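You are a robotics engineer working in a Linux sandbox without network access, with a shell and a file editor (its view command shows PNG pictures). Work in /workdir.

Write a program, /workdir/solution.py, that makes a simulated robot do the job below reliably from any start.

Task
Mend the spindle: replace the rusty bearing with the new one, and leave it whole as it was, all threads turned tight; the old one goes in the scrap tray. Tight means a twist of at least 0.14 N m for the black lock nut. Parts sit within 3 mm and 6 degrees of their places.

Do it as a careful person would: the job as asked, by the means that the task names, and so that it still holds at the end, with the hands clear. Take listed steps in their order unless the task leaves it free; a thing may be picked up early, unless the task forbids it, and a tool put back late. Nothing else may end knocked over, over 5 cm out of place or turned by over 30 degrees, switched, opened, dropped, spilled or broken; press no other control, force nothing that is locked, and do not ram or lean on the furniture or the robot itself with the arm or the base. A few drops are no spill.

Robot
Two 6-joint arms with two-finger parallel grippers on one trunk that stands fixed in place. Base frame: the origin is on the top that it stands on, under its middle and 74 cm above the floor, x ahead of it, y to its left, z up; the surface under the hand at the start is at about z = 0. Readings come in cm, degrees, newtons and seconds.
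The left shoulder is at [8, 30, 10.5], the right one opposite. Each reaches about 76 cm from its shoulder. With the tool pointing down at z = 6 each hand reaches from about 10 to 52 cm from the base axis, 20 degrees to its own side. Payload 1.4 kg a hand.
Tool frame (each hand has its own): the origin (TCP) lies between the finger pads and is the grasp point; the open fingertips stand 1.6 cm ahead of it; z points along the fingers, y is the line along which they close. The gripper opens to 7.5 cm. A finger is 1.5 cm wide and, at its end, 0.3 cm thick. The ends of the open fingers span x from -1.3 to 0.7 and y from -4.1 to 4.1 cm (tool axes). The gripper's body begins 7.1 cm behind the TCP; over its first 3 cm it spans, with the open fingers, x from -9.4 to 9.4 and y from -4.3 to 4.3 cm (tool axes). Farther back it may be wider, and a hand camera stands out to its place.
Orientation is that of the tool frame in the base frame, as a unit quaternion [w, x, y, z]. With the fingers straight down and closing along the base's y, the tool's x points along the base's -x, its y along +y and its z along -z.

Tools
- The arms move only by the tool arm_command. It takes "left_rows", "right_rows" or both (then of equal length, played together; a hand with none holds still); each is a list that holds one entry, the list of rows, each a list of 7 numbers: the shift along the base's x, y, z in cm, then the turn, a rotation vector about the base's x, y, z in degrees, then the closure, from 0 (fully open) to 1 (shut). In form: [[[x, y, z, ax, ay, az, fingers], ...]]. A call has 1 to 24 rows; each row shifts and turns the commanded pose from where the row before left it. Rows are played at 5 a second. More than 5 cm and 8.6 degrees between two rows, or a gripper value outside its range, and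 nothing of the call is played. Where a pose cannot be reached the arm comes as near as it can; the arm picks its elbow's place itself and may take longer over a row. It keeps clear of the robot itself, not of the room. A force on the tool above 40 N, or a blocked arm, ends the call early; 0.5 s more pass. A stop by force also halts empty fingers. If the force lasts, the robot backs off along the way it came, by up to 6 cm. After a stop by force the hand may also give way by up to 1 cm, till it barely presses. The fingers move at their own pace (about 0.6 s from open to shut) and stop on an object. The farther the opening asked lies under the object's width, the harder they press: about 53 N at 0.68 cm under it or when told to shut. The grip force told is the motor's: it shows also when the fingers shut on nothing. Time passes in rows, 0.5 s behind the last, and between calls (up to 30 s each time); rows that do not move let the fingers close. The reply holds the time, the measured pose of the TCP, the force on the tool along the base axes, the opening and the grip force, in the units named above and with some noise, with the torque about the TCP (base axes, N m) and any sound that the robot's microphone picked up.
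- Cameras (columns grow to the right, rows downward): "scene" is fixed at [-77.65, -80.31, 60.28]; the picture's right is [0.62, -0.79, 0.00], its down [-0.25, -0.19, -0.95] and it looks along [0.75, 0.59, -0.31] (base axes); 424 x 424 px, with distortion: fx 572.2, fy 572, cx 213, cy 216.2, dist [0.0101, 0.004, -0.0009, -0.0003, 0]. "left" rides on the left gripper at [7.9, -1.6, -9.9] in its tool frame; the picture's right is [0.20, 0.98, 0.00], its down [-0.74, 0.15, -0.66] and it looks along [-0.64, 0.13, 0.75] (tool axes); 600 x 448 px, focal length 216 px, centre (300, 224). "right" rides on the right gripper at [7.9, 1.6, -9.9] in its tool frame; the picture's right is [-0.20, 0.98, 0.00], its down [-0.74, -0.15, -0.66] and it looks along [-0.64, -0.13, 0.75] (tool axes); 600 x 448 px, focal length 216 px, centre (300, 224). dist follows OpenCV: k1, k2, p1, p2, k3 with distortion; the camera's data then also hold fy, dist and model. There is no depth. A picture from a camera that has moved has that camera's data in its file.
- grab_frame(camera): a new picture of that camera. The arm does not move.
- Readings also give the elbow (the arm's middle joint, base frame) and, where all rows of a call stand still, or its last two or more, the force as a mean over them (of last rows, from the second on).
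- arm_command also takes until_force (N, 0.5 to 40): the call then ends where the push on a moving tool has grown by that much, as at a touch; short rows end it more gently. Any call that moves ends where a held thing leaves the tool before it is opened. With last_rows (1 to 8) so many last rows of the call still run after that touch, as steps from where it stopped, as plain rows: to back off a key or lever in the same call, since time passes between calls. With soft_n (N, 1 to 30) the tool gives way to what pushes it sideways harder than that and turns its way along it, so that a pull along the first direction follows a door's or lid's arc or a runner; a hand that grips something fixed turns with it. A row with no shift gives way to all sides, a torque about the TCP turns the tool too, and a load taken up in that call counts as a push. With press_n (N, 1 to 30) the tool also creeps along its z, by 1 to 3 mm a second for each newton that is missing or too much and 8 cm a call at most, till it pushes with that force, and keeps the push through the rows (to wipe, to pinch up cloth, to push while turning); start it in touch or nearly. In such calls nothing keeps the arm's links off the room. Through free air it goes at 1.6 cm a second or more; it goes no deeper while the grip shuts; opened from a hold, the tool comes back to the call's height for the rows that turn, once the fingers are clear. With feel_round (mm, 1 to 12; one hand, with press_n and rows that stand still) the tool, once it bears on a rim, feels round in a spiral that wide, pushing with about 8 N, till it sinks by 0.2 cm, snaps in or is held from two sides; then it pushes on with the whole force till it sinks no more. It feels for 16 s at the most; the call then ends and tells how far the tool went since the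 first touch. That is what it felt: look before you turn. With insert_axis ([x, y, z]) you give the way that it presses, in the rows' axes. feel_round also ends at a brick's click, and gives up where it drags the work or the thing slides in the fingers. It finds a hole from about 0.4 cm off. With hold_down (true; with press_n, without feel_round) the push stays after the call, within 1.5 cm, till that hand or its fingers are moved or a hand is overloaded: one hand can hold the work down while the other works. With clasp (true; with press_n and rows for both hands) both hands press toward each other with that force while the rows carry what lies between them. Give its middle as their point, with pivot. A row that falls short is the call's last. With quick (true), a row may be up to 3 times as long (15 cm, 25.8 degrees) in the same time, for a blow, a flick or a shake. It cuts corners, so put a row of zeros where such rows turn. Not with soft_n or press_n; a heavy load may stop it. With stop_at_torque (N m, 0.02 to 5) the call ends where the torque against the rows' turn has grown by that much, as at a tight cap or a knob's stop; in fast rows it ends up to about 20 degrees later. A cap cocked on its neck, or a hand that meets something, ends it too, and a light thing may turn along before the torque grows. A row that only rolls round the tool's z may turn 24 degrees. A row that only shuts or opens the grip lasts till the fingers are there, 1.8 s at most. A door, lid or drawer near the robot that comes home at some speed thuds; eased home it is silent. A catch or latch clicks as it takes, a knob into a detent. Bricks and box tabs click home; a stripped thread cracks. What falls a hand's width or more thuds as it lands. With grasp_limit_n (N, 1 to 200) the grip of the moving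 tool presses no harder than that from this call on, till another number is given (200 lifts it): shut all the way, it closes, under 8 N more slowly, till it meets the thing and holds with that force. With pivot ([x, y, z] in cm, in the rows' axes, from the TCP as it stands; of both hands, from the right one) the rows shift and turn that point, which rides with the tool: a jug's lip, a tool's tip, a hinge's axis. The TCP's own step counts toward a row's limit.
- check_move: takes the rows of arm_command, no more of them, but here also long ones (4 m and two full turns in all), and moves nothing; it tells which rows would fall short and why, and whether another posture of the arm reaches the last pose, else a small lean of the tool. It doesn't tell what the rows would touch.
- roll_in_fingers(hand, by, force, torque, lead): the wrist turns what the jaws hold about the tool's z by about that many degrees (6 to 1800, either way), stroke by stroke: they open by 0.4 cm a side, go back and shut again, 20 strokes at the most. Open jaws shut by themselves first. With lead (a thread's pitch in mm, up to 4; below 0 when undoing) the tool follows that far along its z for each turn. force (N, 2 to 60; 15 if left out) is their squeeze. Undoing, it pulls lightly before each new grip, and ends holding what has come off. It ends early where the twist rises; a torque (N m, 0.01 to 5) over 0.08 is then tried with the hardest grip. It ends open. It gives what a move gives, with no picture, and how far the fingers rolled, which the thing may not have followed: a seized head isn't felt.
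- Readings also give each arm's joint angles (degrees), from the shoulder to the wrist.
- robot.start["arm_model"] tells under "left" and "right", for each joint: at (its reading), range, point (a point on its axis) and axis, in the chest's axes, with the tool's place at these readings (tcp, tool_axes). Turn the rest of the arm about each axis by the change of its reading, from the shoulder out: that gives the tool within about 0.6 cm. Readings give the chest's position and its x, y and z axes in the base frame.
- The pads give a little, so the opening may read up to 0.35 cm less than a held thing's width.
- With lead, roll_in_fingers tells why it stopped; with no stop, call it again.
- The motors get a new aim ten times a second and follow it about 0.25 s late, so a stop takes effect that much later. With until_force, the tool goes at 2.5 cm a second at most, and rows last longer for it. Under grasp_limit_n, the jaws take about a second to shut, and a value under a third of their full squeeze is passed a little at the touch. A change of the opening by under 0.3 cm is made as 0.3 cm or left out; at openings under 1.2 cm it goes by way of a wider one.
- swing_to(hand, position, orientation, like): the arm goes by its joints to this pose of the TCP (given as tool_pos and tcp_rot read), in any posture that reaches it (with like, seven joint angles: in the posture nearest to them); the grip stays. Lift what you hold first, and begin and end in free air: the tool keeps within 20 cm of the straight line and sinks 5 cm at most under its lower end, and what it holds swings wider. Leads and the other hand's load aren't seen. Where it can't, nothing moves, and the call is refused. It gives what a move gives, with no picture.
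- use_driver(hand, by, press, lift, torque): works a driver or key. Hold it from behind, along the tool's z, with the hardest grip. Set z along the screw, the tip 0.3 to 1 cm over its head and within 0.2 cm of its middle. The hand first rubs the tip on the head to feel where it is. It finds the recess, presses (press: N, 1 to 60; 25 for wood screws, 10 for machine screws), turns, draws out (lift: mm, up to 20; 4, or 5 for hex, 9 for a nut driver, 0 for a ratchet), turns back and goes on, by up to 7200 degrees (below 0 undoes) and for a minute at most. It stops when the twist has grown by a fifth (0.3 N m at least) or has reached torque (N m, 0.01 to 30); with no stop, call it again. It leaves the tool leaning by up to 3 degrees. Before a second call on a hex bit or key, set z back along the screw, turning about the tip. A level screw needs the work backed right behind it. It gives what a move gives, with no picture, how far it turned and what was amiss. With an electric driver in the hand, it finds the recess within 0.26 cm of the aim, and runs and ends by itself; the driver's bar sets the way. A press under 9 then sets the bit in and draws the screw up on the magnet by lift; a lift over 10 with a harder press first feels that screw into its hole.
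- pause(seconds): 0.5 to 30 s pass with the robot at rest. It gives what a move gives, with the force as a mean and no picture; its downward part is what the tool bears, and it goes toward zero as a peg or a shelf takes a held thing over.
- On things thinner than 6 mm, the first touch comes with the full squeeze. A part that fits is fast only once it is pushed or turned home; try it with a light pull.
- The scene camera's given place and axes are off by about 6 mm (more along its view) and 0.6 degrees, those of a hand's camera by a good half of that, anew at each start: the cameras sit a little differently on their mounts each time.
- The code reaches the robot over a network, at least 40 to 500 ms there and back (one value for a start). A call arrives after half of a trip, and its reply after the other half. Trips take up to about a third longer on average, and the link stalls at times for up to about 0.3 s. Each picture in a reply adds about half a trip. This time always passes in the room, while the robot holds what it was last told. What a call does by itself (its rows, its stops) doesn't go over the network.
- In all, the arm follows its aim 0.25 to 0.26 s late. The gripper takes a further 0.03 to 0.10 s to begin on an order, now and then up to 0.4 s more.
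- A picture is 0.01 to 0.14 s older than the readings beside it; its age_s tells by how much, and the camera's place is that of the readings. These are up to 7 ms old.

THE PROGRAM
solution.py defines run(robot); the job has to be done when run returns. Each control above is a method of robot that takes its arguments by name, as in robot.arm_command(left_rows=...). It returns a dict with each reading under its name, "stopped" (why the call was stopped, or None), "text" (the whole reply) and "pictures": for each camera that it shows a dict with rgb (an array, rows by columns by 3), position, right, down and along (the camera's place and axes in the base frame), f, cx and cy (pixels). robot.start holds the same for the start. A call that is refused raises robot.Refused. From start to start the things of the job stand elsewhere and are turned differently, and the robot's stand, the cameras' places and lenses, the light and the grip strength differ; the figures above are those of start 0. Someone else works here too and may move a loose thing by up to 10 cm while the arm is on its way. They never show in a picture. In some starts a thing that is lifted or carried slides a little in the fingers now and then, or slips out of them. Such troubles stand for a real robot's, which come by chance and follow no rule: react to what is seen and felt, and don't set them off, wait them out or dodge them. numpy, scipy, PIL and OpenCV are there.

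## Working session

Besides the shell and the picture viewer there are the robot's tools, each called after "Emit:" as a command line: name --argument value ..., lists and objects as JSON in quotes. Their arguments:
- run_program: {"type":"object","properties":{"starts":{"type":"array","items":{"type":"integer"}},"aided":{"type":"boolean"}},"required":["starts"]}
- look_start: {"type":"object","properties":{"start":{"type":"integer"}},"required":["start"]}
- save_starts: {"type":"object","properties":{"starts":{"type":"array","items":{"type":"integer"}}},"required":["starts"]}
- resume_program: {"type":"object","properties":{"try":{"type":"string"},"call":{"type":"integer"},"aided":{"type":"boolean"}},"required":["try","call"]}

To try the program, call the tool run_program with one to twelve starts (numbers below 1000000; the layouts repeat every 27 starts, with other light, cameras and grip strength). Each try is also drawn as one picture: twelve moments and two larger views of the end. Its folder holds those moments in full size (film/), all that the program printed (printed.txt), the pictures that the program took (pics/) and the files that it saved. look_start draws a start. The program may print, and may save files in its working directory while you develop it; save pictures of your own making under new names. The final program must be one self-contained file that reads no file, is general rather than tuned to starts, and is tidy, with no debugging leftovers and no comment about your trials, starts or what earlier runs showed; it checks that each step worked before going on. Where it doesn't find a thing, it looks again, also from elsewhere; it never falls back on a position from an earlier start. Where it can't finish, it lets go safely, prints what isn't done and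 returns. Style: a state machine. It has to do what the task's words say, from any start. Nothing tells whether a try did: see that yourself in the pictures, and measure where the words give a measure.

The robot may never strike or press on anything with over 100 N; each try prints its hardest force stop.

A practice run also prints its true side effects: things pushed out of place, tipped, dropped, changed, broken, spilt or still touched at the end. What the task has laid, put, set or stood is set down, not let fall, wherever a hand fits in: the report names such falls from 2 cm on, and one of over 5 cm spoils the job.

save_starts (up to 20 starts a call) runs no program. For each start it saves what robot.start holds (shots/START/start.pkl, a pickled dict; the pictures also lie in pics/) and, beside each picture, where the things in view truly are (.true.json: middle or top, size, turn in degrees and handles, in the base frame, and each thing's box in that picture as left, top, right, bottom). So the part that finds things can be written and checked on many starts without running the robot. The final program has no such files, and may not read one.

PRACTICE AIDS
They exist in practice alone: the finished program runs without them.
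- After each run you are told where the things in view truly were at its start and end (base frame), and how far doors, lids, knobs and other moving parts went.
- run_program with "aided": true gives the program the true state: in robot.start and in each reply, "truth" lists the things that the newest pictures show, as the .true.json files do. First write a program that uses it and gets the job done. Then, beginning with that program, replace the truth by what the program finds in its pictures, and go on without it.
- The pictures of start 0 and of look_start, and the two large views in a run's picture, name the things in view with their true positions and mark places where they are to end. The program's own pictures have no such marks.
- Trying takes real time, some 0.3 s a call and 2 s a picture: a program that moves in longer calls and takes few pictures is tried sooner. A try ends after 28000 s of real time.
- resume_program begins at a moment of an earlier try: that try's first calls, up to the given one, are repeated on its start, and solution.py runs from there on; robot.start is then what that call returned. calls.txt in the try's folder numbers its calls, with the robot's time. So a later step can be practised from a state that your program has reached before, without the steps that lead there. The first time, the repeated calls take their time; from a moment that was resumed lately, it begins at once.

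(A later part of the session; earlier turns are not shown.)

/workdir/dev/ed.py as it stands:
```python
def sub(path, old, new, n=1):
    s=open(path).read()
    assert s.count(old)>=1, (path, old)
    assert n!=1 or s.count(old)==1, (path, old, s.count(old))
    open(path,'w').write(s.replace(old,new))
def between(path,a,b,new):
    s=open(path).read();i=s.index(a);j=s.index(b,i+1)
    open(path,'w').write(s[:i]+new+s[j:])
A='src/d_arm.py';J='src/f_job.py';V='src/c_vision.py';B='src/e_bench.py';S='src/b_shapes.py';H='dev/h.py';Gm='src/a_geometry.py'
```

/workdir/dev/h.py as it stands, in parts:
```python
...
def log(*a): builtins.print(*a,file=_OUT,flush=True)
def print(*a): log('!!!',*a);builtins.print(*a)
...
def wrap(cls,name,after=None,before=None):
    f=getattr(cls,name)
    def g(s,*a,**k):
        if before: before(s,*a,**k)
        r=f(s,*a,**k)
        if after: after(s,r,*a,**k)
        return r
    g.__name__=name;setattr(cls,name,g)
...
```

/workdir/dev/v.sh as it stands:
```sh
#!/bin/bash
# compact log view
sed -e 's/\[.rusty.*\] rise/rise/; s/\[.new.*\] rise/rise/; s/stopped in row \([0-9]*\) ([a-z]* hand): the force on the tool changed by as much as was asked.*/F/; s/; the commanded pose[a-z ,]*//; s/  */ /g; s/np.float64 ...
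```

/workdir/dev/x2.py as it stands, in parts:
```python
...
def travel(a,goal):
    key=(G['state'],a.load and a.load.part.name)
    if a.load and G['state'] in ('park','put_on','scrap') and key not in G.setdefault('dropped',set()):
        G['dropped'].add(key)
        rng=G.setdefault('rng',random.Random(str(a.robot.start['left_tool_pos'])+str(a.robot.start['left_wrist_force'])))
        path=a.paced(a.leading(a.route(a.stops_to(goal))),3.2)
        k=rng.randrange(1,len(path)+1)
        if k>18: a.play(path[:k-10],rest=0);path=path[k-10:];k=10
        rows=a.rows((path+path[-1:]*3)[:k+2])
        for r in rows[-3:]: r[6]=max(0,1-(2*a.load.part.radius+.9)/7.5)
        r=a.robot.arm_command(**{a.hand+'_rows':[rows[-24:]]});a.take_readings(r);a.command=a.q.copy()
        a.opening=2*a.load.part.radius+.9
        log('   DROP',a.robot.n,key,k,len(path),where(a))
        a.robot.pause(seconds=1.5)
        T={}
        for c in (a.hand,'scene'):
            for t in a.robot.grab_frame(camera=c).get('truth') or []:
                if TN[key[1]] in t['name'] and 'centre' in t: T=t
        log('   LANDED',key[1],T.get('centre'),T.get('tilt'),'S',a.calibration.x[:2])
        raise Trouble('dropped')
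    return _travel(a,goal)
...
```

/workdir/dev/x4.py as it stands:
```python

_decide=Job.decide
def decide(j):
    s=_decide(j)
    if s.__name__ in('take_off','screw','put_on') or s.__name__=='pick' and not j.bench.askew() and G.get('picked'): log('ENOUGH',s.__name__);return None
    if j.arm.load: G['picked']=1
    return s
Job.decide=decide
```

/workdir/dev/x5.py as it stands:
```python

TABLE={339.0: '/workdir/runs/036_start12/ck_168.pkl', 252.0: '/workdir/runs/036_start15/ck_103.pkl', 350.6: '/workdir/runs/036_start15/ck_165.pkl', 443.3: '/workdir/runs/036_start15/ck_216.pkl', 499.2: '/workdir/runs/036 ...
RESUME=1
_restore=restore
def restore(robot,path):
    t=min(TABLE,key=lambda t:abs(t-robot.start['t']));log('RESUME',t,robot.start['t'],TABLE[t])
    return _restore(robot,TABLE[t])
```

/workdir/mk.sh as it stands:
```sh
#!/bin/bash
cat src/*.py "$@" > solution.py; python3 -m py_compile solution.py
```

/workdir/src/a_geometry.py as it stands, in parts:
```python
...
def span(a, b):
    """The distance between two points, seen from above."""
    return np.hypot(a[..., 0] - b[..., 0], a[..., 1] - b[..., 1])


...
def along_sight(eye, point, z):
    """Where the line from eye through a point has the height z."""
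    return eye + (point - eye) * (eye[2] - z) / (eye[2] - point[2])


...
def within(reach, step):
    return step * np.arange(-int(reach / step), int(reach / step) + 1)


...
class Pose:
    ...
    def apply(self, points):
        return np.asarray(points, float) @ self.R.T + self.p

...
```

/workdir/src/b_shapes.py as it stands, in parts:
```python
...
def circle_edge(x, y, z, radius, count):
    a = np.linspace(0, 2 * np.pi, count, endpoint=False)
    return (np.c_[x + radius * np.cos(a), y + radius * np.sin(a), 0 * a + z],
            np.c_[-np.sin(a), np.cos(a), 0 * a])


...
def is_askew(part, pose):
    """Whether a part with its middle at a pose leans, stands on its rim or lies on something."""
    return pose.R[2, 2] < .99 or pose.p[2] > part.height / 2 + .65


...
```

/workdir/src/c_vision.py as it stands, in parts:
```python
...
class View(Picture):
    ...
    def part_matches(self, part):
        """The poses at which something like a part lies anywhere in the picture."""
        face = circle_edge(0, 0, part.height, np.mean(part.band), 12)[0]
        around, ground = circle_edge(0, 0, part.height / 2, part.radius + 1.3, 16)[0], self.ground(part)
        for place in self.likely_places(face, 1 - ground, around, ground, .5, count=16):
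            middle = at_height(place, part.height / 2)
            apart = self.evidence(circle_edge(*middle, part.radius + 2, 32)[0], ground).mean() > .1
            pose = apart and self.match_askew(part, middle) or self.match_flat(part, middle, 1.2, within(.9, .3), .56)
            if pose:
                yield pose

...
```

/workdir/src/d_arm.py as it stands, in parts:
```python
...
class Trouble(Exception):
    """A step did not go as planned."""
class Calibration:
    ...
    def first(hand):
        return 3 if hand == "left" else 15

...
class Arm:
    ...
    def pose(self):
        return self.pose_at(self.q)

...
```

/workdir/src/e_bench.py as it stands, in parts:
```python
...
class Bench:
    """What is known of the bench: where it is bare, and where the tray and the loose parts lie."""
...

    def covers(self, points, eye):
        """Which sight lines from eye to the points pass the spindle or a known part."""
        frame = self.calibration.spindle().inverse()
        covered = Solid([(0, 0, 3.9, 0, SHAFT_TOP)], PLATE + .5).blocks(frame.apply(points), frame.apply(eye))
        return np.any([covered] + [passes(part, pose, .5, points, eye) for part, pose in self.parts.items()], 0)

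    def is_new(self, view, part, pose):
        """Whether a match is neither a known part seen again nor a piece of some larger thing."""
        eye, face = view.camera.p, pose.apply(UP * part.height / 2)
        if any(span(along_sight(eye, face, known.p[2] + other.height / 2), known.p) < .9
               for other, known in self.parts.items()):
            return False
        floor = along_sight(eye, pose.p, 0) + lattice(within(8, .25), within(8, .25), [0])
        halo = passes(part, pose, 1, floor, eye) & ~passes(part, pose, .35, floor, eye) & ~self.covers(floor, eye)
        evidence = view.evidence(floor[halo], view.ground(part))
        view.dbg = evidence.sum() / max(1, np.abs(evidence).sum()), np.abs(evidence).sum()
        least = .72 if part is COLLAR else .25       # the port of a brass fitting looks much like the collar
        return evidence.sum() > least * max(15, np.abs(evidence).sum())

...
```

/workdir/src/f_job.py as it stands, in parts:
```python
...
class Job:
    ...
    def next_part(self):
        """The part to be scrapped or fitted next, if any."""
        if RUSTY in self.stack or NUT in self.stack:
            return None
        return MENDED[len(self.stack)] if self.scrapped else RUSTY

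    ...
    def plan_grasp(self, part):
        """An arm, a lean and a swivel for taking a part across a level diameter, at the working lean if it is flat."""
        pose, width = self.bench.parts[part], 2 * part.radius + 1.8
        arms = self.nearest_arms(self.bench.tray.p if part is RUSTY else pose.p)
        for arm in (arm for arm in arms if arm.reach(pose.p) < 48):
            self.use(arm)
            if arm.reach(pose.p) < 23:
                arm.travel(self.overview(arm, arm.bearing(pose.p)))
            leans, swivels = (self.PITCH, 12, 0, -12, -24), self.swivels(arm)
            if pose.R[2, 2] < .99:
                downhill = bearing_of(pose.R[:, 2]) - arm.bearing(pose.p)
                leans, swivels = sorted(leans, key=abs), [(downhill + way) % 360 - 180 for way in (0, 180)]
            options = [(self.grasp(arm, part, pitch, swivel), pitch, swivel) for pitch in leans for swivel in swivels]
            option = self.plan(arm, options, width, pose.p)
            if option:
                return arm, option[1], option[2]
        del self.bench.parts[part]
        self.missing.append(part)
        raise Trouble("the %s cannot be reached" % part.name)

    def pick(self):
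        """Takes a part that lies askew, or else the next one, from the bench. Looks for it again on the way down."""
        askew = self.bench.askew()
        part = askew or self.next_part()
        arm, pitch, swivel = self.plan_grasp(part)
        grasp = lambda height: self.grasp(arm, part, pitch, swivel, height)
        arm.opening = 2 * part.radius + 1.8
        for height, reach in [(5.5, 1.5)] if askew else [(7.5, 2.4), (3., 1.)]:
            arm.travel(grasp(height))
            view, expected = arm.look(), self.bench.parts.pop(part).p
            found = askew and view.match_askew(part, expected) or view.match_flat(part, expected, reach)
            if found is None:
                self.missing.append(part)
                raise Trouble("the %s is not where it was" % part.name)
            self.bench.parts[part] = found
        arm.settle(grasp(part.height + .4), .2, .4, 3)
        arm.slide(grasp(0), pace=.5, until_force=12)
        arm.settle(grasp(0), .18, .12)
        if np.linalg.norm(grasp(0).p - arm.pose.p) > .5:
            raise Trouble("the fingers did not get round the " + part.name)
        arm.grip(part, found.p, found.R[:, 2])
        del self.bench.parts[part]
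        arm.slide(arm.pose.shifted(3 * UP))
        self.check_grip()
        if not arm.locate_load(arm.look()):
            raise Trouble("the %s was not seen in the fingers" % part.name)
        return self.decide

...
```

```bash
cd /workdir; for r in runs/04[12]_*; do dev/v.sh $r/log.txt | grep -v "is_new\|spindle\|frame keys" | cut -c1-190 | head -40; done
```

```text
RESUME 252.0 252.0 /workdir/runs/036_start15/ck_103.pkl
== find_part call 103 t 252.0 left rise 0.00 load None cpu 1
 askew 104 lock nut [18.66 13.87 1.46] [0.46 0.03 0.89] sup 0.85 true [19. 13.7 0.8] tilt 152
== pick call 104 t 252.0 left rise 0.00 load None cpu 1
 plan (0, (-124.8443907080703)) call 106
 askew 108 lock nut [18.6 13.82 1.22] [0.27 0.1 0.96] sup 0.79 true [19. 13.7 0.8] tilt 152
 settle 109 1 miss [0.11 0.03 0.05]
 slide 110 True 12 miss [-0.01 0.13 -0.07] tcp [18.74 13.96 2.29] lag [-0.02 0.06 -0.29] F [0.2 -0.6 2.] w 5.60/0
 settle 110 0 miss [-0.01 0.13 -0.07]
 grip lock nut dw -0.09 [-0.15 0. 1.02] pitch -16.0
 held 113 True rate 0.72 sup 0.65/81 [0.14 -0.01 0.06 -5.74] p [-0.26 -0.01 0.92] pitch -21.8 load [18.27 14.12 3.63] lag [0.1 -0.17 0.55] F [0. -0.7 -4.2] w 3.64/54 true [19. 13.9 3.7] tilt
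== park call 113 t 269.3 left rise 0.00 load lock nut cpu 2
 plan (array([26.5, 43. , 0.]), (0.0)) call 114
 held 117 True rate 0.83 sup 0.78/80 [0.07 0.04 -0.07 -2.75] p [-0.35 0.02 0.97] pitch -24.5 load [26.74 43.38 7.7] lag [-0.12 -0.34 -0.19] F [0.8 -0.5 -0.2] w 3.64/53 true [27.6 43.5 7.6] t
 slide 118 True 15 miss [0.18 0.09 -0.07] load [26.71 43.1 1.43] lag [-0.13 -0.4 -0.33] F [-0.6 1.3 1.3] w 3.64/53
 settle 118 0 miss [0.18 0.09 0.23]
 slide 119 False 9 miss [0.16 0.15 1.] load [26.68 43.16 0.5] lag [-0.13 -0.44 0.02] F [-0.1 0.4 -0.2] w 3.64/53
 release load [26.68 43.16 0.5] lag [-0.13 -0.44 0.02] F [-0.1 0.4 -0.2] w 3.64/53 lag6 0.1 Tz -0.03
 match 123 lock nut [26.41 42.98 0.46] from [26.68 43.16 1.1] rate 0.88 sup 0.84/91 true [27.3 43.2 0.] tilt 180
ENOUGH take_off
END call 123 t 292.6 pics 5 cpu 3
RESUME 392.8 392.8 /workdir/runs/036_start6/ck_198.pkl
== find_part call 198 t 392.8 left rise 0.00 load None cpu 1
 match 199 spacer sleeve [20.95 17.53 -0.35] from [21.02 17.58 0.7] rate 0.83 sup 0.56/89 true [15.4 12.2 0.8] tilt 90
 match 199 spacer sleeve [12.54 4.16 -0.49] from [12.52 4.58 0.7] rate 0.81 sup 0.52/90 true [15.4 12.2 0.8] tilt 90
 shaft 201 spacer sleeve None rate 0.41 true [15.4 12.2 0.8] tilt 90
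 match 203 spacer sleeve [21.09 16.9 -0.39] from [21.02 16.87 0.7] rate 0.81 sup 0.50/90 true [15.4 12.2 0.8] tilt 90
ENOUGH take_off
END call 203 t 404.2 pics 3 cpu 5
```

```bash
cd /workdir; python3 - <<'E'
exec(open('dev/ed.py').read())
between(B,'''        if any(span(along_sight''','''        floor = ''','''        for other, known in self.parts.items():
            same_face = span(along_sight(eye, face, known.p[2] + other.height / 2), known.p) < 1.3
            if same_face or span(pose.p, known.p) < 2.5 and not is_askew(part, pose):
                return False
''')
E
./mk.sh dev/h.py dev/x5.py dev/x4.py; cat > dev/s.sh <<'E'
#!/bin/bash
for r in "$@"; do dev/v.sh $r/log.txt | grep -v "spindle\|frame keys\|settle\|RESUME\|shaft\|slide\|release\|is_new True" | sed 's/ lag \[[^]]*\]//; s/np.float32//g; s/ F \[[^]]*\]//; s/ cpu.*//' | cut -c1-150 | head -${N:-24}; done
E
chmod +x dev/s.sh
```

```text
(no output)
```

Emit:
resume_program --try "036_start6" --call 198 --aided true

```text
start 6: the program ran to its end; ended at 403 s after 6 calls; force stops 0; side effects: none; picture: runs/043_start6/film.png
truly, at the start (base frame, cm): new bearing middle [20.1, 17.6, 0.7], turned 180.0 degrees; steel spacer sleeve middle [14.0, -5.0, 9.3], turned -90.0 degrees; red bearing middle [14.0, -5.0, 10.6], turned -90.0 degrees; black flinger ring middle [14.0, -5.0, 11.7], turned -90.0 degrees; toothed pulley middle [14.0, -5.0, 12.9], turned -90.0 degrees; brass thrust collar middle [14.0, -5.0, 14.1], turned -90.0 degrees; black lock nut middle [14.0, -5.0, 15.2], turned -90.0 degrees; rusty bearing middle [14.0, -5.0, 7.9], turned -90.0 degrees; scrap top [21.0, -35.0, 0.4], turned -90.0 degrees; oil can middle [47.0, 40.0, 9.3], turned -90.0 degrees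; scrap tray middle [21.0, -35.0, 1.5], turned -90.0 degrees; yellow-marked valve body middle [34.5, -53.0, 2.5], turned -90.0 degrees; leaflet middle [45.5, -4.2, 13.3], turned -82.0 degrees
truly, at the end (base frame, cm): new bearing middle [20.1, 17.7, 0.7], turned 179.0 degrees; steel spacer sleeve middle [15.4, 12.2, 1.5], turned 23.0 degrees; red bearing middle [12.1, 4.3, 0.6], turned -90.0 degrees; black flinger ring middle [29.3, 31.6, 0.5], turned -8.0 degrees; toothed pulley middle [26.3, 24.6, 0.8], turned -28.0 degrees; brass thrust collar middle [12.8, 11.0, 0.4], turned -82.0 degrees; black lock nut middle [26.9, 10.1, 0.6], turned -74.0 degrees; rusty bearing middle [14.0, -5.0, 7.9], turned -90.0 degrees; scrap top [21.0, -35.0, 0.4], turned -90.0 degrees; scrap tray middle [21.0, -35.0, 1.5], turned -90.0 degrees; oil can middle [47.0, 40.0, 9.3], turned -90.0 degrees; yellow-marked valve body middle [34.5, -53.0, 2.5], turned -90.0 degrees; leaflet middle [45.5, -4.2, 13.3], turned -82.0 degrees
pick: the spacer sleeve cannot be reached
```

Emit:
resume_program --try "036_start20" --call 435 --aided true

```text
start 20: the program ran to its end; ended at 749 s after 34 calls; force stops 0; side effects: sp worn was dropped, not set down; picture: runs/044_start20/film.png
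truly, at the start (base frame, cm): steel spacer sleeve middle [14.0, 5.0, 9.3], turned -90.0 degrees; red bearing middle [14.0, 5.0, 10.6], turned -90.0 degrees; black flinger ring middle [14.0, 5.0, 11.7], turned -90.0 degrees; toothed pulley middle [14.0, 5.0, 12.9], turned -90.0 degrees; brass thrust collar middle [14.0, 5.0, 14.1], turned -90.0 degrees; black lock nut middle [14.0, 5.0, 15.2], turned -90.0 degrees; rusty bearing middle [14.0, 5.0, 7.9], turned -90.0 degrees; scrap top [21.0, -25.0, 0.4], turned -90.0 degrees; scrap tray middle [21.0, -25.0, 1.5], turned -90.0 degrees; yellow-marked valve body middle [34.5, -43.0, 2.5], turned -90.0 degrees; oil can middle [47.0, 50.0, 9.3], turned -90.0 degrees; leaflet middle [44.7, -6.6, 13.3], turned -78.0 degrees
truly, at the end (base frame, cm): new bearing middle [14.0, 5.0, 7.9], turned 21.0 degrees; steel spacer sleeve middle [35.0, 25.2, 1.5], turned 139.0 degrees; red bearing middle [29.0, 22.5, 0.6], turned -34.0 degrees; black flinger ring middle [20.6, 22.4, 0.5], turned -45.0 degrees; toothed pulley middle [31.9, 35.6, 0.8], turned -6.0 degrees; brass thrust collar middle [34.3, 28.3, 0.4], turned -9.0 degrees; black lock nut middle [32.9, 21.6, 0.6], turned -134.0 degrees; rusty bearing middle [19.9, -24.7, 1.1], turned 160.0 degrees; scrap top [21.0, -25.0, 0.4], turned -90.0 degrees; scrap tray middle [21.0, -25.0, 1.5], turned -90.0 degrees; yellow-marked valve body middle [34.5, -43.0, 2.5], turned -90.0 degrees; oil can middle [47.0, 50.0, 9.3], turned -90.0 degrees; leaflet middle [44.7, -6.6, 13.3], turned -78.0 degrees
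pick: the fingers missed the spacer sleeve
pick: the spacer sleeve is not where it was
pick: the spacer sleeve cannot be reached
pick: the spacer sleeve cannot be reached
pick: the spacer sleeve cannot be reached
pick: the spacer sleeve cannot be reached
Not done: the spacer sleeve is not on the spindle; the red bearing is not on the spindle; the flinger ring is not on the spindle; the toothed pulley is not on the spindle; the thrust collar is not on the spindle; the lock nut is not on the spindle; the lock nut has not been tightened.
```

```bash
cd /workdir; N=30 dev/s.sh runs/04[34]_*
```

```text
== find_part call 198 t 392.8 left rise 0.00 load None
 match 199 spacer sleeve [27.36 10.27 0.12] from [27.02 10.08 0.7] rate 0.57 sup 0.37/90 true [15.4 12.2 0.8] tilt 90
 is_new False spacer sleeve [27.36 10.27 0.82] None
 match 199 spacer sleeve [20.93 17.53 -0.32] from [21.02 17.58 0.7] rate 0.84 sup 0.53/89 true [15.4 12.2 0.8] tilt 90
 is_new False spacer sleeve [20.93 17.53 0.38] None
 match 199 spacer sleeve [12.54 4.1 -0.55] from [12.52 4.58 0.7] rate 0.82 sup 0.56/90 true [15.4 12.2 0.8] tilt 90
 is_new False spacer sleeve [12.54 4.1 0.15] None
 askew 199 spacer sleeve [15.97 12.21 1.55] [-0.35 0.94 0.03] sup 0.66 true [15.4 12.2 0.8] tilt 90
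== pick call 199 t 392.8 left rise 0.00 load None
 plan None call 200
 plan None call 201
!!! pick: the spacer sleeve cannot be reached
== recover call 201 t 399.5 right rise 0.00 load None
== find_part call 203 t 402.6 right rise 0.00 load None
 match 204 spacer sleeve [38.21 -59.39 0.12] from [38.03 -59.07 0.7] rate 0.58 sup 0.42/91 true [15.4 12.2 0.8] tilt 90
ENOUGH take_off
END call 204 t 402.6 pics 2
== find_part call 435 t 699.6 left rise 0.00 load None
 askew 436 spacer sleeve [27.62 24.55 1.49] [-0.96 -0.27 0.02] sup 0.64 true [35. 25.2 0.8] tilt 90
== pick call 436 t 699.6 left rise 0.00 load None
 plan (12, (29.775281555531706)) call 438
 match 440 spacer sleeve [26. 24.3 0.56] from [27.62 24.55 1.49] rate 0.87 sup 0.44/89 true [35. 25.2 0.8] tilt 90
 spans spacer sleeve 3.96
!!! pick: the fingers missed the spacer sleeve
== recover call 446 t 714.9 left rise 0.00 load None
== pick call 448 t 718.2 left rise 0.00 load None
 plan (25, (0.0)) call 450
 match 452 spacer sleeve [25.96 24.41 0.5] from [26. 24.3 1.26] rate 0.78 sup 0.51/90 true [35. 25.2 0.8] tilt 90
 match 454 spacer sleeve None from [25.96 24.41 1.2] rate 0.70 sup 0.43/89 true [35. 25.2 0.8] tilt 90
!!! pick: the spacer sleeve is not where it was
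== recover call 454 t 725.7 left rise 0.00 load None
== find_part call 456 t 728.6 left rise 0.00 load None
 match 458 spacer sleeve [26.66 24.46 -0.49] from [26.05 24.44 0.7] rate 0.78 sup 0.61/89 true [35. 25.2 0.8] tilt 90
 is_new False spacer sleeve [26.66 24.46 0.21] None
 askew 458 spacer sleeve [32.25 27.57 1.46] [-0.56 -0.83 -0.04] sup 0.79 true [35. 25.2 0.8] tilt 90
== pick call 458 t 730.3 left rise 0.00 load None
 plan None call 458
!!! pick: the spacer sleeve cannot be reached
== recover call 458 t 730.3 left rise 0.00 load None
== find_part call 460 t 734.9 left rise 0.00 load None
 match 462 spacer sleeve [26.73 24.39 -0.34] from [26.08 24.4 0.7] rate 0.80 sup 0.40/89 true [35. 25.2 0.8] tilt 90
 is_new False spacer sleeve [26.73 24.39 0.36] None
 askew 462 spacer sleeve [32.07 27.46 1.5] [-0.59 -0.8 -0.02] sup 0.79 true [35. 25.2 0.8] tilt 90
== pick call 462 t 736.4 left rise 0.00 load None
 plan None call 462
!!! pick: the spacer sleeve cannot be reached
== recover call 462 t 736.4 left rise 0.00 load None
```

```bash
cd /workdir; python3 - <<'E'
exec(open('dev/ed.py').read())
between(B,'''        for other, known in self.parts.items():
            same_face''','''        floor = ''','''        rim = pose.apply(circle_edge(0, 0, -part.height / 2, part.radius, 24)[0])
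        foot = rim[rim[:, 2] < rim[:, 2].min() + .2].mean(0)
        for other, known in self.parts.items():
            same_face = span(along_sight(eye, face, known.p[2] + other.height / 2), known.p) < 1.3
            if same_face or foot[2] < .65 and span(foot, known.p) < other.radius:
                return False
''')
sub(V,'within(.9, .3), .56)','within(.9, .3), .62)')
sub(B,'''    def covers(''','''    def cluster(self, part):
        """A known part and those close beside it, the nearest first."""
        gap = lambda other: span(self.parts[other].p, self.parts[part].p) - other.radius - part.radius
        return sorted((other for other in self.parts if gap(other) < 2), key=gap)

    def covers(''')
sub(J,'''        del self.bench.parts[part]
        self.missing.append(part)
        raise Trouble("the %s cannot be reached" % part.name)
''','''        return None
''')
between(J,'''    def pick(''','''        grasp = lambda height: self.grasp''','''    def pick(self):
        """Takes a part that lies askew, or else the next one, looking for it again on the way down.

        Where the fingers cannot get at it, a part that is in their way is taken first.
        """
        wanted = self.bench.askew() or self.next_part()
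        for part in self.bench.cluster(wanted):
            plan = self.plan_grasp(part)
            if plan:
                break
        else:
            del self.bench.parts[wanted]
            self.missing.append(wanted)
            raise Trouble("the %s cannot be reached" % wanted.name)
        (arm, pitch, swivel), askew = plan, is_askew(part, self.bench.parts[part])
''')
s=open('dev/x2.py').read()
s=s.replace("        raise Trouble('dropped')","        if key[0]=='park': G['tidy']=a.load.part\n        G['job'].failures.clear()\n        raise Trouble('dropped')")
s+='''
_askew=Bench.askew
def askew(b): return _askew(b) or (G.get('tidy') if G.get('tidy') in b.parts else None)
Bench.askew=askew
wrap(Job,'lay_down',lambda j,r,*a:G.get('tidy') in j.bench.parts and G['last'] is G['tidy'] and G.pop('tidy'),lambda j,*a:G.update(last=j.arm.load.part))
'''
open('dev/x2.py','w').write(s)
E
./mk.sh dev/h.py dev/x2.py; awk 'length>120' src/*.py; grep -n "pick: the left" -B3 runs/037_start97/printed.txt; python3 - <<'E'
L=[l.split() for l in open('/workdir/runs/037_start97/calls.txt')]
print(max(((float(b[1])-float(a[1]),b[0],b[3]) for a,b in zip(L,L[1:]))), {' '.join(l[3:]) for l in L})
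E
```

```text
1:pick: the left arm was stopped on its way
(16.2, '9', 'arm_command') {'check_move', 'grab_frame', 'arm_command'}
```

Emit:
run_program --starts '[15,6,20,22,25,9,12,4]' --aided true

```text
start 15: the program ran to its end; ended at 395 s after 188 calls; force stops 0; side effects: none; picture: runs/045_start15/film.png
truly, at the start (base frame, cm): new bearing middle [16.0, 13.8, 0.7], turned -159.0 degrees; steel spacer sleeve middle [14.0, -5.0, 9.3], turned -90.0 degrees; red bearing middle [14.0, -5.0, 10.6], turned -90.0 degrees; black flinger ring middle [14.0, -5.0, 11.7], turned -90.0 degrees; toothed pulley middle [14.0, -5.0, 12.9], turned -90.0 degrees; brass thrust collar middle [14.0, -5.0, 14.1], turned -90.0 degrees; black lock nut middle [14.0, -5.0, 15.2], turned -90.0 degrees; rusty bearing middle [14.0, -5.0, 7.9], turned -90.0 degrees; scrap top [21.0, -35.0, 0.4], turned -90.0 degrees; oil can middle [47.0, 40.0, 9.3], turned -90.0 degrees; scrap tray middle [21.0, -35.0, 1.5], turned -90.0 degrees; yellow-marked valve body middle [34.5, -53.0, 2.5], turned -90.0 degrees; leaflet middle [44.7, 0.4, 13.3], turned -90.0 degrees
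truly, at the end (base frame, cm): new bearing middle [15.9, 13.8, 0.7], turned -159.0 degrees; steel spacer sleeve middle [14.0, -5.0, 9.3], turned -90.0 degrees; red bearing middle [14.0, -5.0, 10.6], turned -90.0 degrees; black flinger ring middle [14.0, -5.0, 11.7], turned -90.0 degrees; toothed pulley middle [14.0, -5.0, 12.9], turned -90.0 degrees; brass thrust collar middle [13.2, 11.0, 0.4], turned -59.0 degrees; black lock nut middle [23.2, 11.7, 0.6], turned -58.0 degrees; rusty bearing middle [14.0, -5.0, 7.9], turned -90.0 degrees; scrap top [21.0, -35.0, 0.4], turned -90.0 degrees; scrap tray middle [21.0, -35.0, 1.5], turned -90.0 degrees; yellow-marked valve body middle [34.5, -53.0, 2.5], turned -90.0 degrees; leaflet middle [44.7, 0.4, 13.3], turned -90.0 degrees
park: dropped
park: dropped
pick: the thrust collar is not where it was
pick: the thrust collar is not where it was
pick: the thrust collar is not where it was
pick: the thrust collar is not where it was
pick: the thrust collar is not where it was
pick: the thrust collar is not where it was
Not done: the rusty bearing is not in the scrap tray; the new bearing is not on the spindle; the thrust collar is not on the spindle; the lock nut is not on the spindle; the lock nut has not been tightened.

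start 6: the program ran to its end; ended at 1147 s after 648 calls; force stops 0; side effects: sp pulley was dropped, not set down; sp worn was dropped, not set down; sp nut was dropped, not set down; sp bearing was dropped, not set down; sp upper was dropped, not set down; picture: runs/045_start6/film.png
truly, at the start (base frame, cm): new bearing middle [20.1, 17.6, 0.7], turned 180.0 degrees; steel spacer sleeve middle [14.0, -5.0, 9.3], turned -90.0 degrees; red bearing middle [14.0, -5.0, 10.6], turned -90.0 degrees; black flinger ring middle [14.0, -5.0, 11.7], turned -90.0 degrees; toothed pulley middle [14.0, -5.0, 12.9], turned -90.0 degrees; brass thrust collar middle [14.0, -5.0, 14.1], turned -90.0 degrees; black lock nut middle [14.0, -5.0, 15.2], turned -90.0 degrees; rusty bearing middle [14.0, -5.0, 7.9], turned -90.0 degrees; scrap top [21.0, -35.0, 0.4], turned -90.0 degrees; oil can middle [47.0, 40.0, 9.3], turned -90.0 degrees; scrap tray middle [21.0, -35.0, 1.5], turned -90.0 degrees; yellow-marked valve body middle [34.5, -53.0, 2.5], turned -90.0 degrees; leaflet middle [45.5, -4.2, 13.3], turned -82.0 degrees
truly, at the end (base frame, cm): new bearing middle [14.0, -5.0, 7.9], turned 169.0 degrees; steel spacer sleeve middle [14.0, -5.0, 9.3], turned -90.0 degrees; red bearing middle [14.0, -5.0, 10.6], turned -94.0 degrees; black flinger ring middle [11.0, 0.7, 1.7], turned -172.0 degrees; toothed pulley middle [30.5, 32.2, 0.8], turned -23.0 degrees; brass thrust collar middle [30.7, 25.2, 0.4], turned -52.0 degrees; black lock nut middle [21.9, 12.2, 0.6], turned -161.0 degrees; rusty bearing middle [20.6, -34.9, 1.1], turned 160.0 degrees; scrap top [21.0, -35.0, 0.4], turned -90.0 degrees; scrap tray middle [21.0, -35.0, 1.5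], turned -90.0 degrees; oil can middle [47.0, 40.0, 9.3], turned -90.0 degrees; yellow-marked valve body middle [34.5, -53.0, 2.5], turned -90.0 degrees; leaflet middle [45.5, -4.2, 13.3], turned -82.0 degrees
park: dropped
park: dropped
park: dropped
park: dropped
park: dropped
park: dropped
take_off: the rusty bearing has left the fingers
scrap: dropped
put_on: dropped
put_on: dropped
put_on: dropped
put_on: dropped
pick: the flinger ring cannot be reached
pick: the flinger ring cannot be reached
pick: the flinger ring cannot be reached
pick: the flinger ring cannot be reached
pick: the flinger ring cannot be reached
pick: the flinger ring cannot be reached
Not done: the flinger ring is not on the spindle; the toothed pulley is not on the spindle; the thrust collar is not on the spindle; the lock nut is not on the spindle; the lock nut has not been tightened.

start 20: the program ran to its end; ended at 893 s after 447 calls; force stops 0; side effects: none; picture: runs/045_start20/film.png
truly, at the start (base frame, cm): steel spacer sleeve middle [14.0, 5.0, 9.3], turned -90.0 degrees; red bearing middle [14.0, 5.0, 10.6], turned -90.0 degrees; black flinger ring middle [14.0, 5.0, 11.7], turned -90.0 degrees; toothed pulley middle [14.0, 5.0, 12.9], turned -90.0 degrees; brass thrust collar middle [14.0, 5.0, 14.1], turned -90.0 degrees; black lock nut middle [14.0, 5.0, 15.2], turned -90.0 degrees; rusty bearing middle [14.0, 5.0, 7.9], turned -90.0 degrees; scrap top [21.0, -25.0, 0.4], turned -90.0 degrees; scrap tray middle [21.0, -25.0, 1.5], turned -90.0 degrees; yellow-marked valve body middle [34.5, -43.0, 2.5], turned -90.0 degrees; oil can middle [47.0, 50.0, 9.3], turned -90.0 degrees; leaflet middle [44.7, -6.6, 13.3], turned -78.0 degrees
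truly, at the end (base frame, cm): steel spacer sleeve middle [10.4, 29.6, 1.5], turned 101.0 degrees; red bearing middle [39.7, 23.0, 0.6], turned -25.0 degrees; black flinger ring middle [29.5, 44.1, 0.5], turned -4.0 degrees; toothed pulley middle [33.1, 36.6, 0.8], turned 4.0 degrees; brass thrust collar middle [34.4, 28.9, 0.4], turned -17.0 degrees; black lock nut middle [32.3, 22.1, 0.6], turned -135.0 degrees; rusty bearing middle [14.0, 5.0, 7.9], turned -90.0 degrees; scrap top [21.0, -25.0, 0.4], turned -90.0 degrees; scrap tray middle [21.0, -25.0, 1.5], turned -90.0 degrees; yellow-marked valve body middle [34.5, -43.0, 2.5], turned -90.0 degrees; oil can middle [47.0, 50.0, 9.3], turned -90.0 degrees; leaflet middle [44.7, -6.6, 13.3], turned -78.0 degrees
park: dropped
park: dropped
park: dropped
park: dropped
park: dropped
park: dropped
pick: the spacer sleeve is not where it was
pick: the spacer sleeve is not where it was
pick: the spacer sleeve is not where it was
pick: the spacer sleeve is not where it was
pick: the spacer sleeve is not where it was
pick: the spacer sleeve is not where it was
Not done: the rusty bearing is not in the scrap tray; the new bearing is not on the spindle; the spacer sleeve is not on the spindle; the red bearing is not on the spindle; the flinger ring is not on the spindle; the toothed pulley is not on the spindle; the thrust collar is not on the spindle; the lock nut is not on the spindle; the lock nut has not been tightened.

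start 22: the program ran to its end; ended at 850 s after 383 calls; force stops 0; side effects: none; picture: runs/045_start22/film.png
truly, at the start (base frame, cm): new bearing middle [23.7, 15.6, 0.7], turned -34.0 degrees; steel spacer sleeve middle [14.0, 5.0, 9.3], turned -90.0 degrees; red bearing middle [14.0, 5.0, 10.6], turned -90.0 degrees; black flinger ring middle [14.0, 5.0, 11.7], turned -90.0 degrees; toothed pulley middle [14.0, 5.0, 12.9], turned -90.0 degrees; brass thrust collar middle [14.0, 5.0, 14.1], turned -90.0 degrees; black lock nut middle [14.0, 5.0, 15.2], turned -90.0 degrees; rusty bearing middle [14.0, 5.0, 7.9], turned -90.0 degrees; scrap top [21.0, -25.0, 0.4], turned -90.0 degrees; yellow-marked valve body middle [34.5, -43.0, 2.5], turned -90.0 degrees; leaflet middle [41.6, 13.9, 13.3], turned -93.0 degrees; scrap tray middle [21.0, -25.0, 1.5], turned -90.0 degrees; oil can middle [47.0, 50.0, 9.3], turned -90.0 degrees
truly, at the end (base frame, cm): new bearing middle [23.7, 15.6, 0.7], turned -34.0 degrees; steel spacer sleeve middle [14.0, 5.0, 9.3], turned -90.0 degrees; red bearing middle [12.4, 10.9, 1.8], turned -89.0 degrees; toothed pulley middle [19.4, 55.6, 0.8], turned 71.0 degrees; black lock nut middle [26.8, 43.2, 0.6], turned 16.0 degrees; rusty bearing middle [14.0, 5.0, 7.9], turned -90.0 degrees; scrap top [21.0, -25.0, 0.4], turned -90.0 degrees; scrap tray middle [21.0, -25.0, 1.5], turned -90.0 degrees; yellow-marked valve body middle [34.5, -43.0, 2.5], turned -90.0 degrees; leaflet middle [41.6, 13.9, 13.3], turned -93.0 degrees; oil can middle [47.0, 50.0, 9.3], turned -90.0 degrees
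park: dropped
park: dropped
park: dropped
park: dropped
park: dropped
pick: the red bearing cannot be reached
pick: the red bearing cannot be reached
pick: the red bearing cannot be reached
pick: the red bearing cannot be reached
pick: the red bearing cannot be reached
pick: the red bearing cannot be reached
Not done: the rusty bearing is not in the scrap tray; the new bearing is not on the spindle; the red bearing is not on the spindle; the flinger ring is not on the spindle; the toothed pulley is not on the spindle; the thrust collar is not on the spindle; the lock nut is not on the spindle; the lock nut has not been tightened.

start 25: the program ran to its end; ended at 1349 s after 833 calls; force stops 0; side effects: sp worn was dropped, not set down; sp upper was dropped, not set down; sp nut was dropped, not set down; sp pulley was dropped, not set down; picture: runs/045_start25/film.png
truly, at the start (base frame, cm): new bearing middle [16.1, 23.9, 0.7], turned 75.0 degrees; steel spacer sleeve middle [14.0, 5.0, 9.3], turned -90.0 degrees; red bearing middle [14.0, 5.0, 10.6], turned -90.0 degrees; black flinger ring middle [14.0, 5.0, 11.7], turned -90.0 degrees; toothed pulley middle [14.0, 5.0, 12.9], turned -90.0 degrees; brass thrust collar middle [14.0, 5.0, 14.1], turned -90.0 degrees; black lock nut middle [14.0, 5.0, 15.2], turned -90.0 degrees; rusty bearing middle [14.0, 5.0, 7.9], turned -90.0 degrees; yellow-marked valve body middle [34.5, -43.0, 2.5], turned -90.0 degrees; leaflet middle [41.6, 14.6, 13.3], turned -99.0 degrees; scrap tray middle [21.0, -25.0, 1.5], turned -90.0 degrees; oil can middle [47.0, 50.0, 9.3], turned -90.0 degrees
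truly, at the end (base frame, cm): new bearing middle [14.0, 5.0, 7.9], turned 5.0 degrees; steel spacer sleeve middle [14.0, 5.0, 9.3], turned -127.0 degrees; red bearing middle [14.0, 5.0, 10.6], turned -150.0 degrees; black flinger ring middle [14.0, 5.0, 11.7], turned 90.0 degrees; toothed pulley middle [14.0, 5.0, 12.9], turned -145.0 degrees; brass thrust collar middle [14.0, 5.0, 14.1], turned -24.0 degrees; black lock nut middle [14.0, 5.0, 16.1], turned -83.0 degrees; rusty bearing middle [22.7, -21.7, 1.1], turned -159.0 degrees; scrap top [21.0, -25.0, 0.4], turned -90.0 degrees; scrap tray middle [21.0, -25.0, 1.5], turned -90.0 degrees; yellow-marked valve body middle [34.5, -43.0, 2.5], turned -90.0 degrees; leaflet middle [41.6, 14.6, 13.3], turned -99.0 degrees
park: dropped
park: dropped
park: dropped
park: dropped
park: something is in the way of the flinger ring
park: dropped
park: dropped
scrap: dropped
put_on: dropped
put_on: dropped
put_on: dropped
put_on: dropped
put_on: dropped
put_on: dropped
put_on: dropped

start 9: the program ran to its end; ended at 789 s after 335 calls; force stops 0; side effects: none; picture: runs/045_start9/film.png
truly, at the start (base frame, cm): new bearing middle [10.5, 15.0, 0.7], turned -56.0 degrees; steel spacer sleeve middle [14.0, -5.0, 9.3], turned -90.0 degrees; red bearing middle [14.0, -5.0, 10.6], turned -90.0 degrees; black flinger ring middle [14.0, -5.0, 11.7], turned -90.0 degrees; toothed pulley middle [14.0, -5.0, 12.9], turned -90.0 degrees; brass thrust collar middle [14.0, -5.0, 14.1], turned -90.0 degrees; black lock nut middle [14.0, -5.0, 15.2], turned -90.0 degrees; rusty bearing middle [14.0, -5.0, 7.9], turned -90.0 degrees; scrap top [21.0, -35.0, 0.4], turned -90.0 degrees; oil can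 middle [47.0, 40.0, 9.3], turned -90.0 degrees; scrap tray middle [21.0, -35.0, 1.5], turned -90.0 degrees; yellow-marked valve body middle [34.5, -53.0, 2.5], turned -90.0 degrees; leaflet middle [41.5, 3.0, 13.3], turned -94.0 degrees
truly, at the end (base frame, cm): new bearing middle [10.5, 15.0, 0.7], turned -56.0 degrees; steel spacer sleeve middle [14.0, -5.0, 9.3], turned -90.0 degrees; red bearing middle [14.0, -5.0, 10.6], turned -90.0 degrees; black flinger ring middle [14.0, -5.0, 11.7], turned -90.0 degrees; toothed pulley middle [14.0, -5.0, 12.9], turned -90.0 degrees; brass thrust collar middle [12.8, 0.1, 1.6], turned -90.0 degrees; black lock nut middle [21.4, 10.9, 0.6], turned -33.0 degrees; rusty bearing middle [14.0, -5.0, 7.9], turned -90.0 degrees; scrap top [21.0, -35.0, 0.4], turned -90.0 degrees; scrap tray middle [21.0, -35.0, 1.5], turned -90.0 degrees; oil can middle [47.0, 40.0, 9.3], turned -90.0 degrees; yellow-marked valve body middle [34.5, -53.0, 2.5], turned -90.0 degrees; leaflet middle [41.5, 3.0, 13.3], turned -94.0 degrees
park: dropped
park: dropped
pick: the thrust collar cannot be reached
pick: the thrust collar cannot be reached
pick: the thrust collar cannot be reached
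pick: the thrust collar cannot be reached
pick: the thrust collar cannot be reached
pick: the thrust collar cannot be reached
Not done: the rusty bearing is not in the scrap tray; the new bearing is not on the spindle; the thrust collar is not on the spindle; the lock nut is not on the spindle; the lock nut has not been tightened.

start 12: the program ran to its end; ended at 420 s after 279 calls; force stops 0; side effects: none; picture: runs/045_start12/film.png
truly, at the start (base frame, cm): new bearing middle [13.7, 23.9, 0.7], turned -85.0 degrees; steel spacer sleeve middle [14.0, 5.0, 9.3], turned -90.0 degrees; red bearing middle [14.0, 5.0, 10.6], turned -90.0 degrees; black flinger ring middle [14.0, 5.0, 11.7], turned -90.0 degrees; toothed pulley middle [14.0, 5.0, 12.9], turned -90.0 degrees; brass thrust collar middle [14.0, 5.0, 14.1], turned -90.0 degrees; black lock nut middle [14.0, 5.0, 15.2], turned -90.0 degrees; rusty bearing middle [14.0, 5.0, 7.9], turned -90.0 degrees; scrap top [21.0, -25.0, 0.4], turned -90.0 degrees; yellow-marked valve body middle [34.5, -43.0, 2.5], turned -90.0 degrees; leaflet middle [44.9, 17.0, 13.3], turned -92.0 degrees; scrap tray middle [21.0, -25.0, 1.5], turned -90.0 degrees; oil can middle [47.0, 50.0, 9.3], turned -90.0 degrees
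truly, at the end (base frame, cm): new bearing middle [13.7, 24.0, 0.7], turned -84.0 degrees; steel spacer sleeve middle [14.0, 5.0, 9.3], turned -90.0 degrees; red bearing middle [14.0, 5.0, 10.6], turned -90.0 degrees; black flinger ring middle [14.0, 5.0, 11.7], turned -90.0 degrees; toothed pulley middle [14.0, 5.0, 12.9], turned -90.0 degrees; brass thrust collar middle [14.0, 5.0, 14.1], turned -90.0 degrees; black lock nut middle [13.7, 20.9, 1.5], turned -18.0 degrees; rusty bearing middle [14.0, 5.0, 7.9], turned -90.0 degrees; scrap top [21.0, -25.0, 0.4], turned -90.0 degrees; scrap tray middle [21.0, -25.0, 1.5], turned -90.0 degrees; yellow-marked valve body middle [34.5, -43.0, 2.5], turned -90.0 degrees; leaflet middle [44.9, 17.0, 13.3], turned -92.0 degrees
park: dropped
pick: the lock nut cannot be reached
pick: the lock nut cannot be reached
pick: the lock nut cannot be reached
pick: the lock nut cannot be reached
pick: the lock nut cannot be reached
pick: the lock nut cannot be reached
Not done: the rusty bearing is not in the scrap tray; the new bearing is not on the spindle; the lock nut is not on the spindle; the lock nut has not been tightened.

start 4: the program ran to its end; ended at 1467 s after 859 calls; force stops 0; side effects: sp upper was dropped, not set down; sp pulley was dropped, not set down; sp bearing was dropped, not set down; sp nut was dropped, not set down; sp worn was dropped, not set down; picture: runs/045_start4/film.png
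truly, at the start (base frame, cm): new bearing middle [23.3, 3.6, 0.7], turned -91.0 degrees; steel spacer sleeve middle [14.0, -10.0, 9.3], turned -90.0 degrees; red bearing middle [14.0, -10.0, 10.6], turned -90.0 degrees; black flinger ring middle [14.0, -10.0, 11.7], turned -90.0 degrees; toothed pulley middle [14.0, -10.0, 12.9], turned -90.0 degrees; brass thrust collar middle [14.0, -10.0, 14.1], turned -90.0 degrees; black lock nut middle [14.0, -10.0, 15.2], turned -90.0 degrees; rusty bearing middle [14.0, -10.0, 7.9], turned -90.0 degrees; scrap top [21.0, -40.0, 0.4], turned -90.0 degrees; oil can middle [47.0, 35.0, 9.3], turned -90.0 degrees; scrap tray middle [21.0, -40.0, 1.5], turned -90.0 degrees; leaflet middle [42.8, -10.8, 13.3], turned -81.0 degrees; yellow-marked valve body middle [34.5, -58.0, 2.5], turned -90.0 degrees
truly, at the end (base frame, cm): new bearing middle [14.0, -10.0, 7.9], turned -151.0 degrees; steel spacer sleeve middle [14.0, -10.0, 9.3], turned -179.0 degrees; red bearing middle [14.0, -10.0, 10.6], turned -108.0 degrees; black flinger ring middle [14.0, -10.0, 11.7], turned -58.0 degrees; toothed pulley middle [14.0, -10.0, 12.9], turned -88.0 degrees; brass thrust collar middle [14.0, -10.0, 14.1], turned -62.0 degrees; black lock nut middle [6.7, -60.1, 0.6], turned -60.0 degrees; rusty bearing middle [20.3, -40.0, 1.1], turned 148.0 degrees; scrap top [21.0, -40.0, 0.4], turned -90.0 degrees; scrap tray middle [21.0, -40.0, 1.5], turned -90.0 degrees; oil can middle [47.0, 35.0, 9.3], turned -90.0 degrees; leaflet middle [42.8, -10.8, 13.3], turned -81.0 degrees; yellow-marked valve body middle [34.5, -58.0, 2.5], turned -90.0 degrees
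park: dropped
park: dropped
park: dropped
take_off: the fingers did not get round the flinger ring
park: dropped
park: dropped
park: dropped
scrap: dropped
put_on: dropped
put_on: dropped
put_on: dropped
put_on: dropped
put_on: dropped
put_on: dropped
put_on: dropped
pick: the lock nut is not where it was
pick: the lock nut is not where it was
pick: the lock nut is not where it was
pick: the lock nut is not where it was
pick: the lock nut is not where it was
pick: the lock nut is not where it was
Not done: the lock nut is not on the spindle; the lock nut has not been tightened.
```

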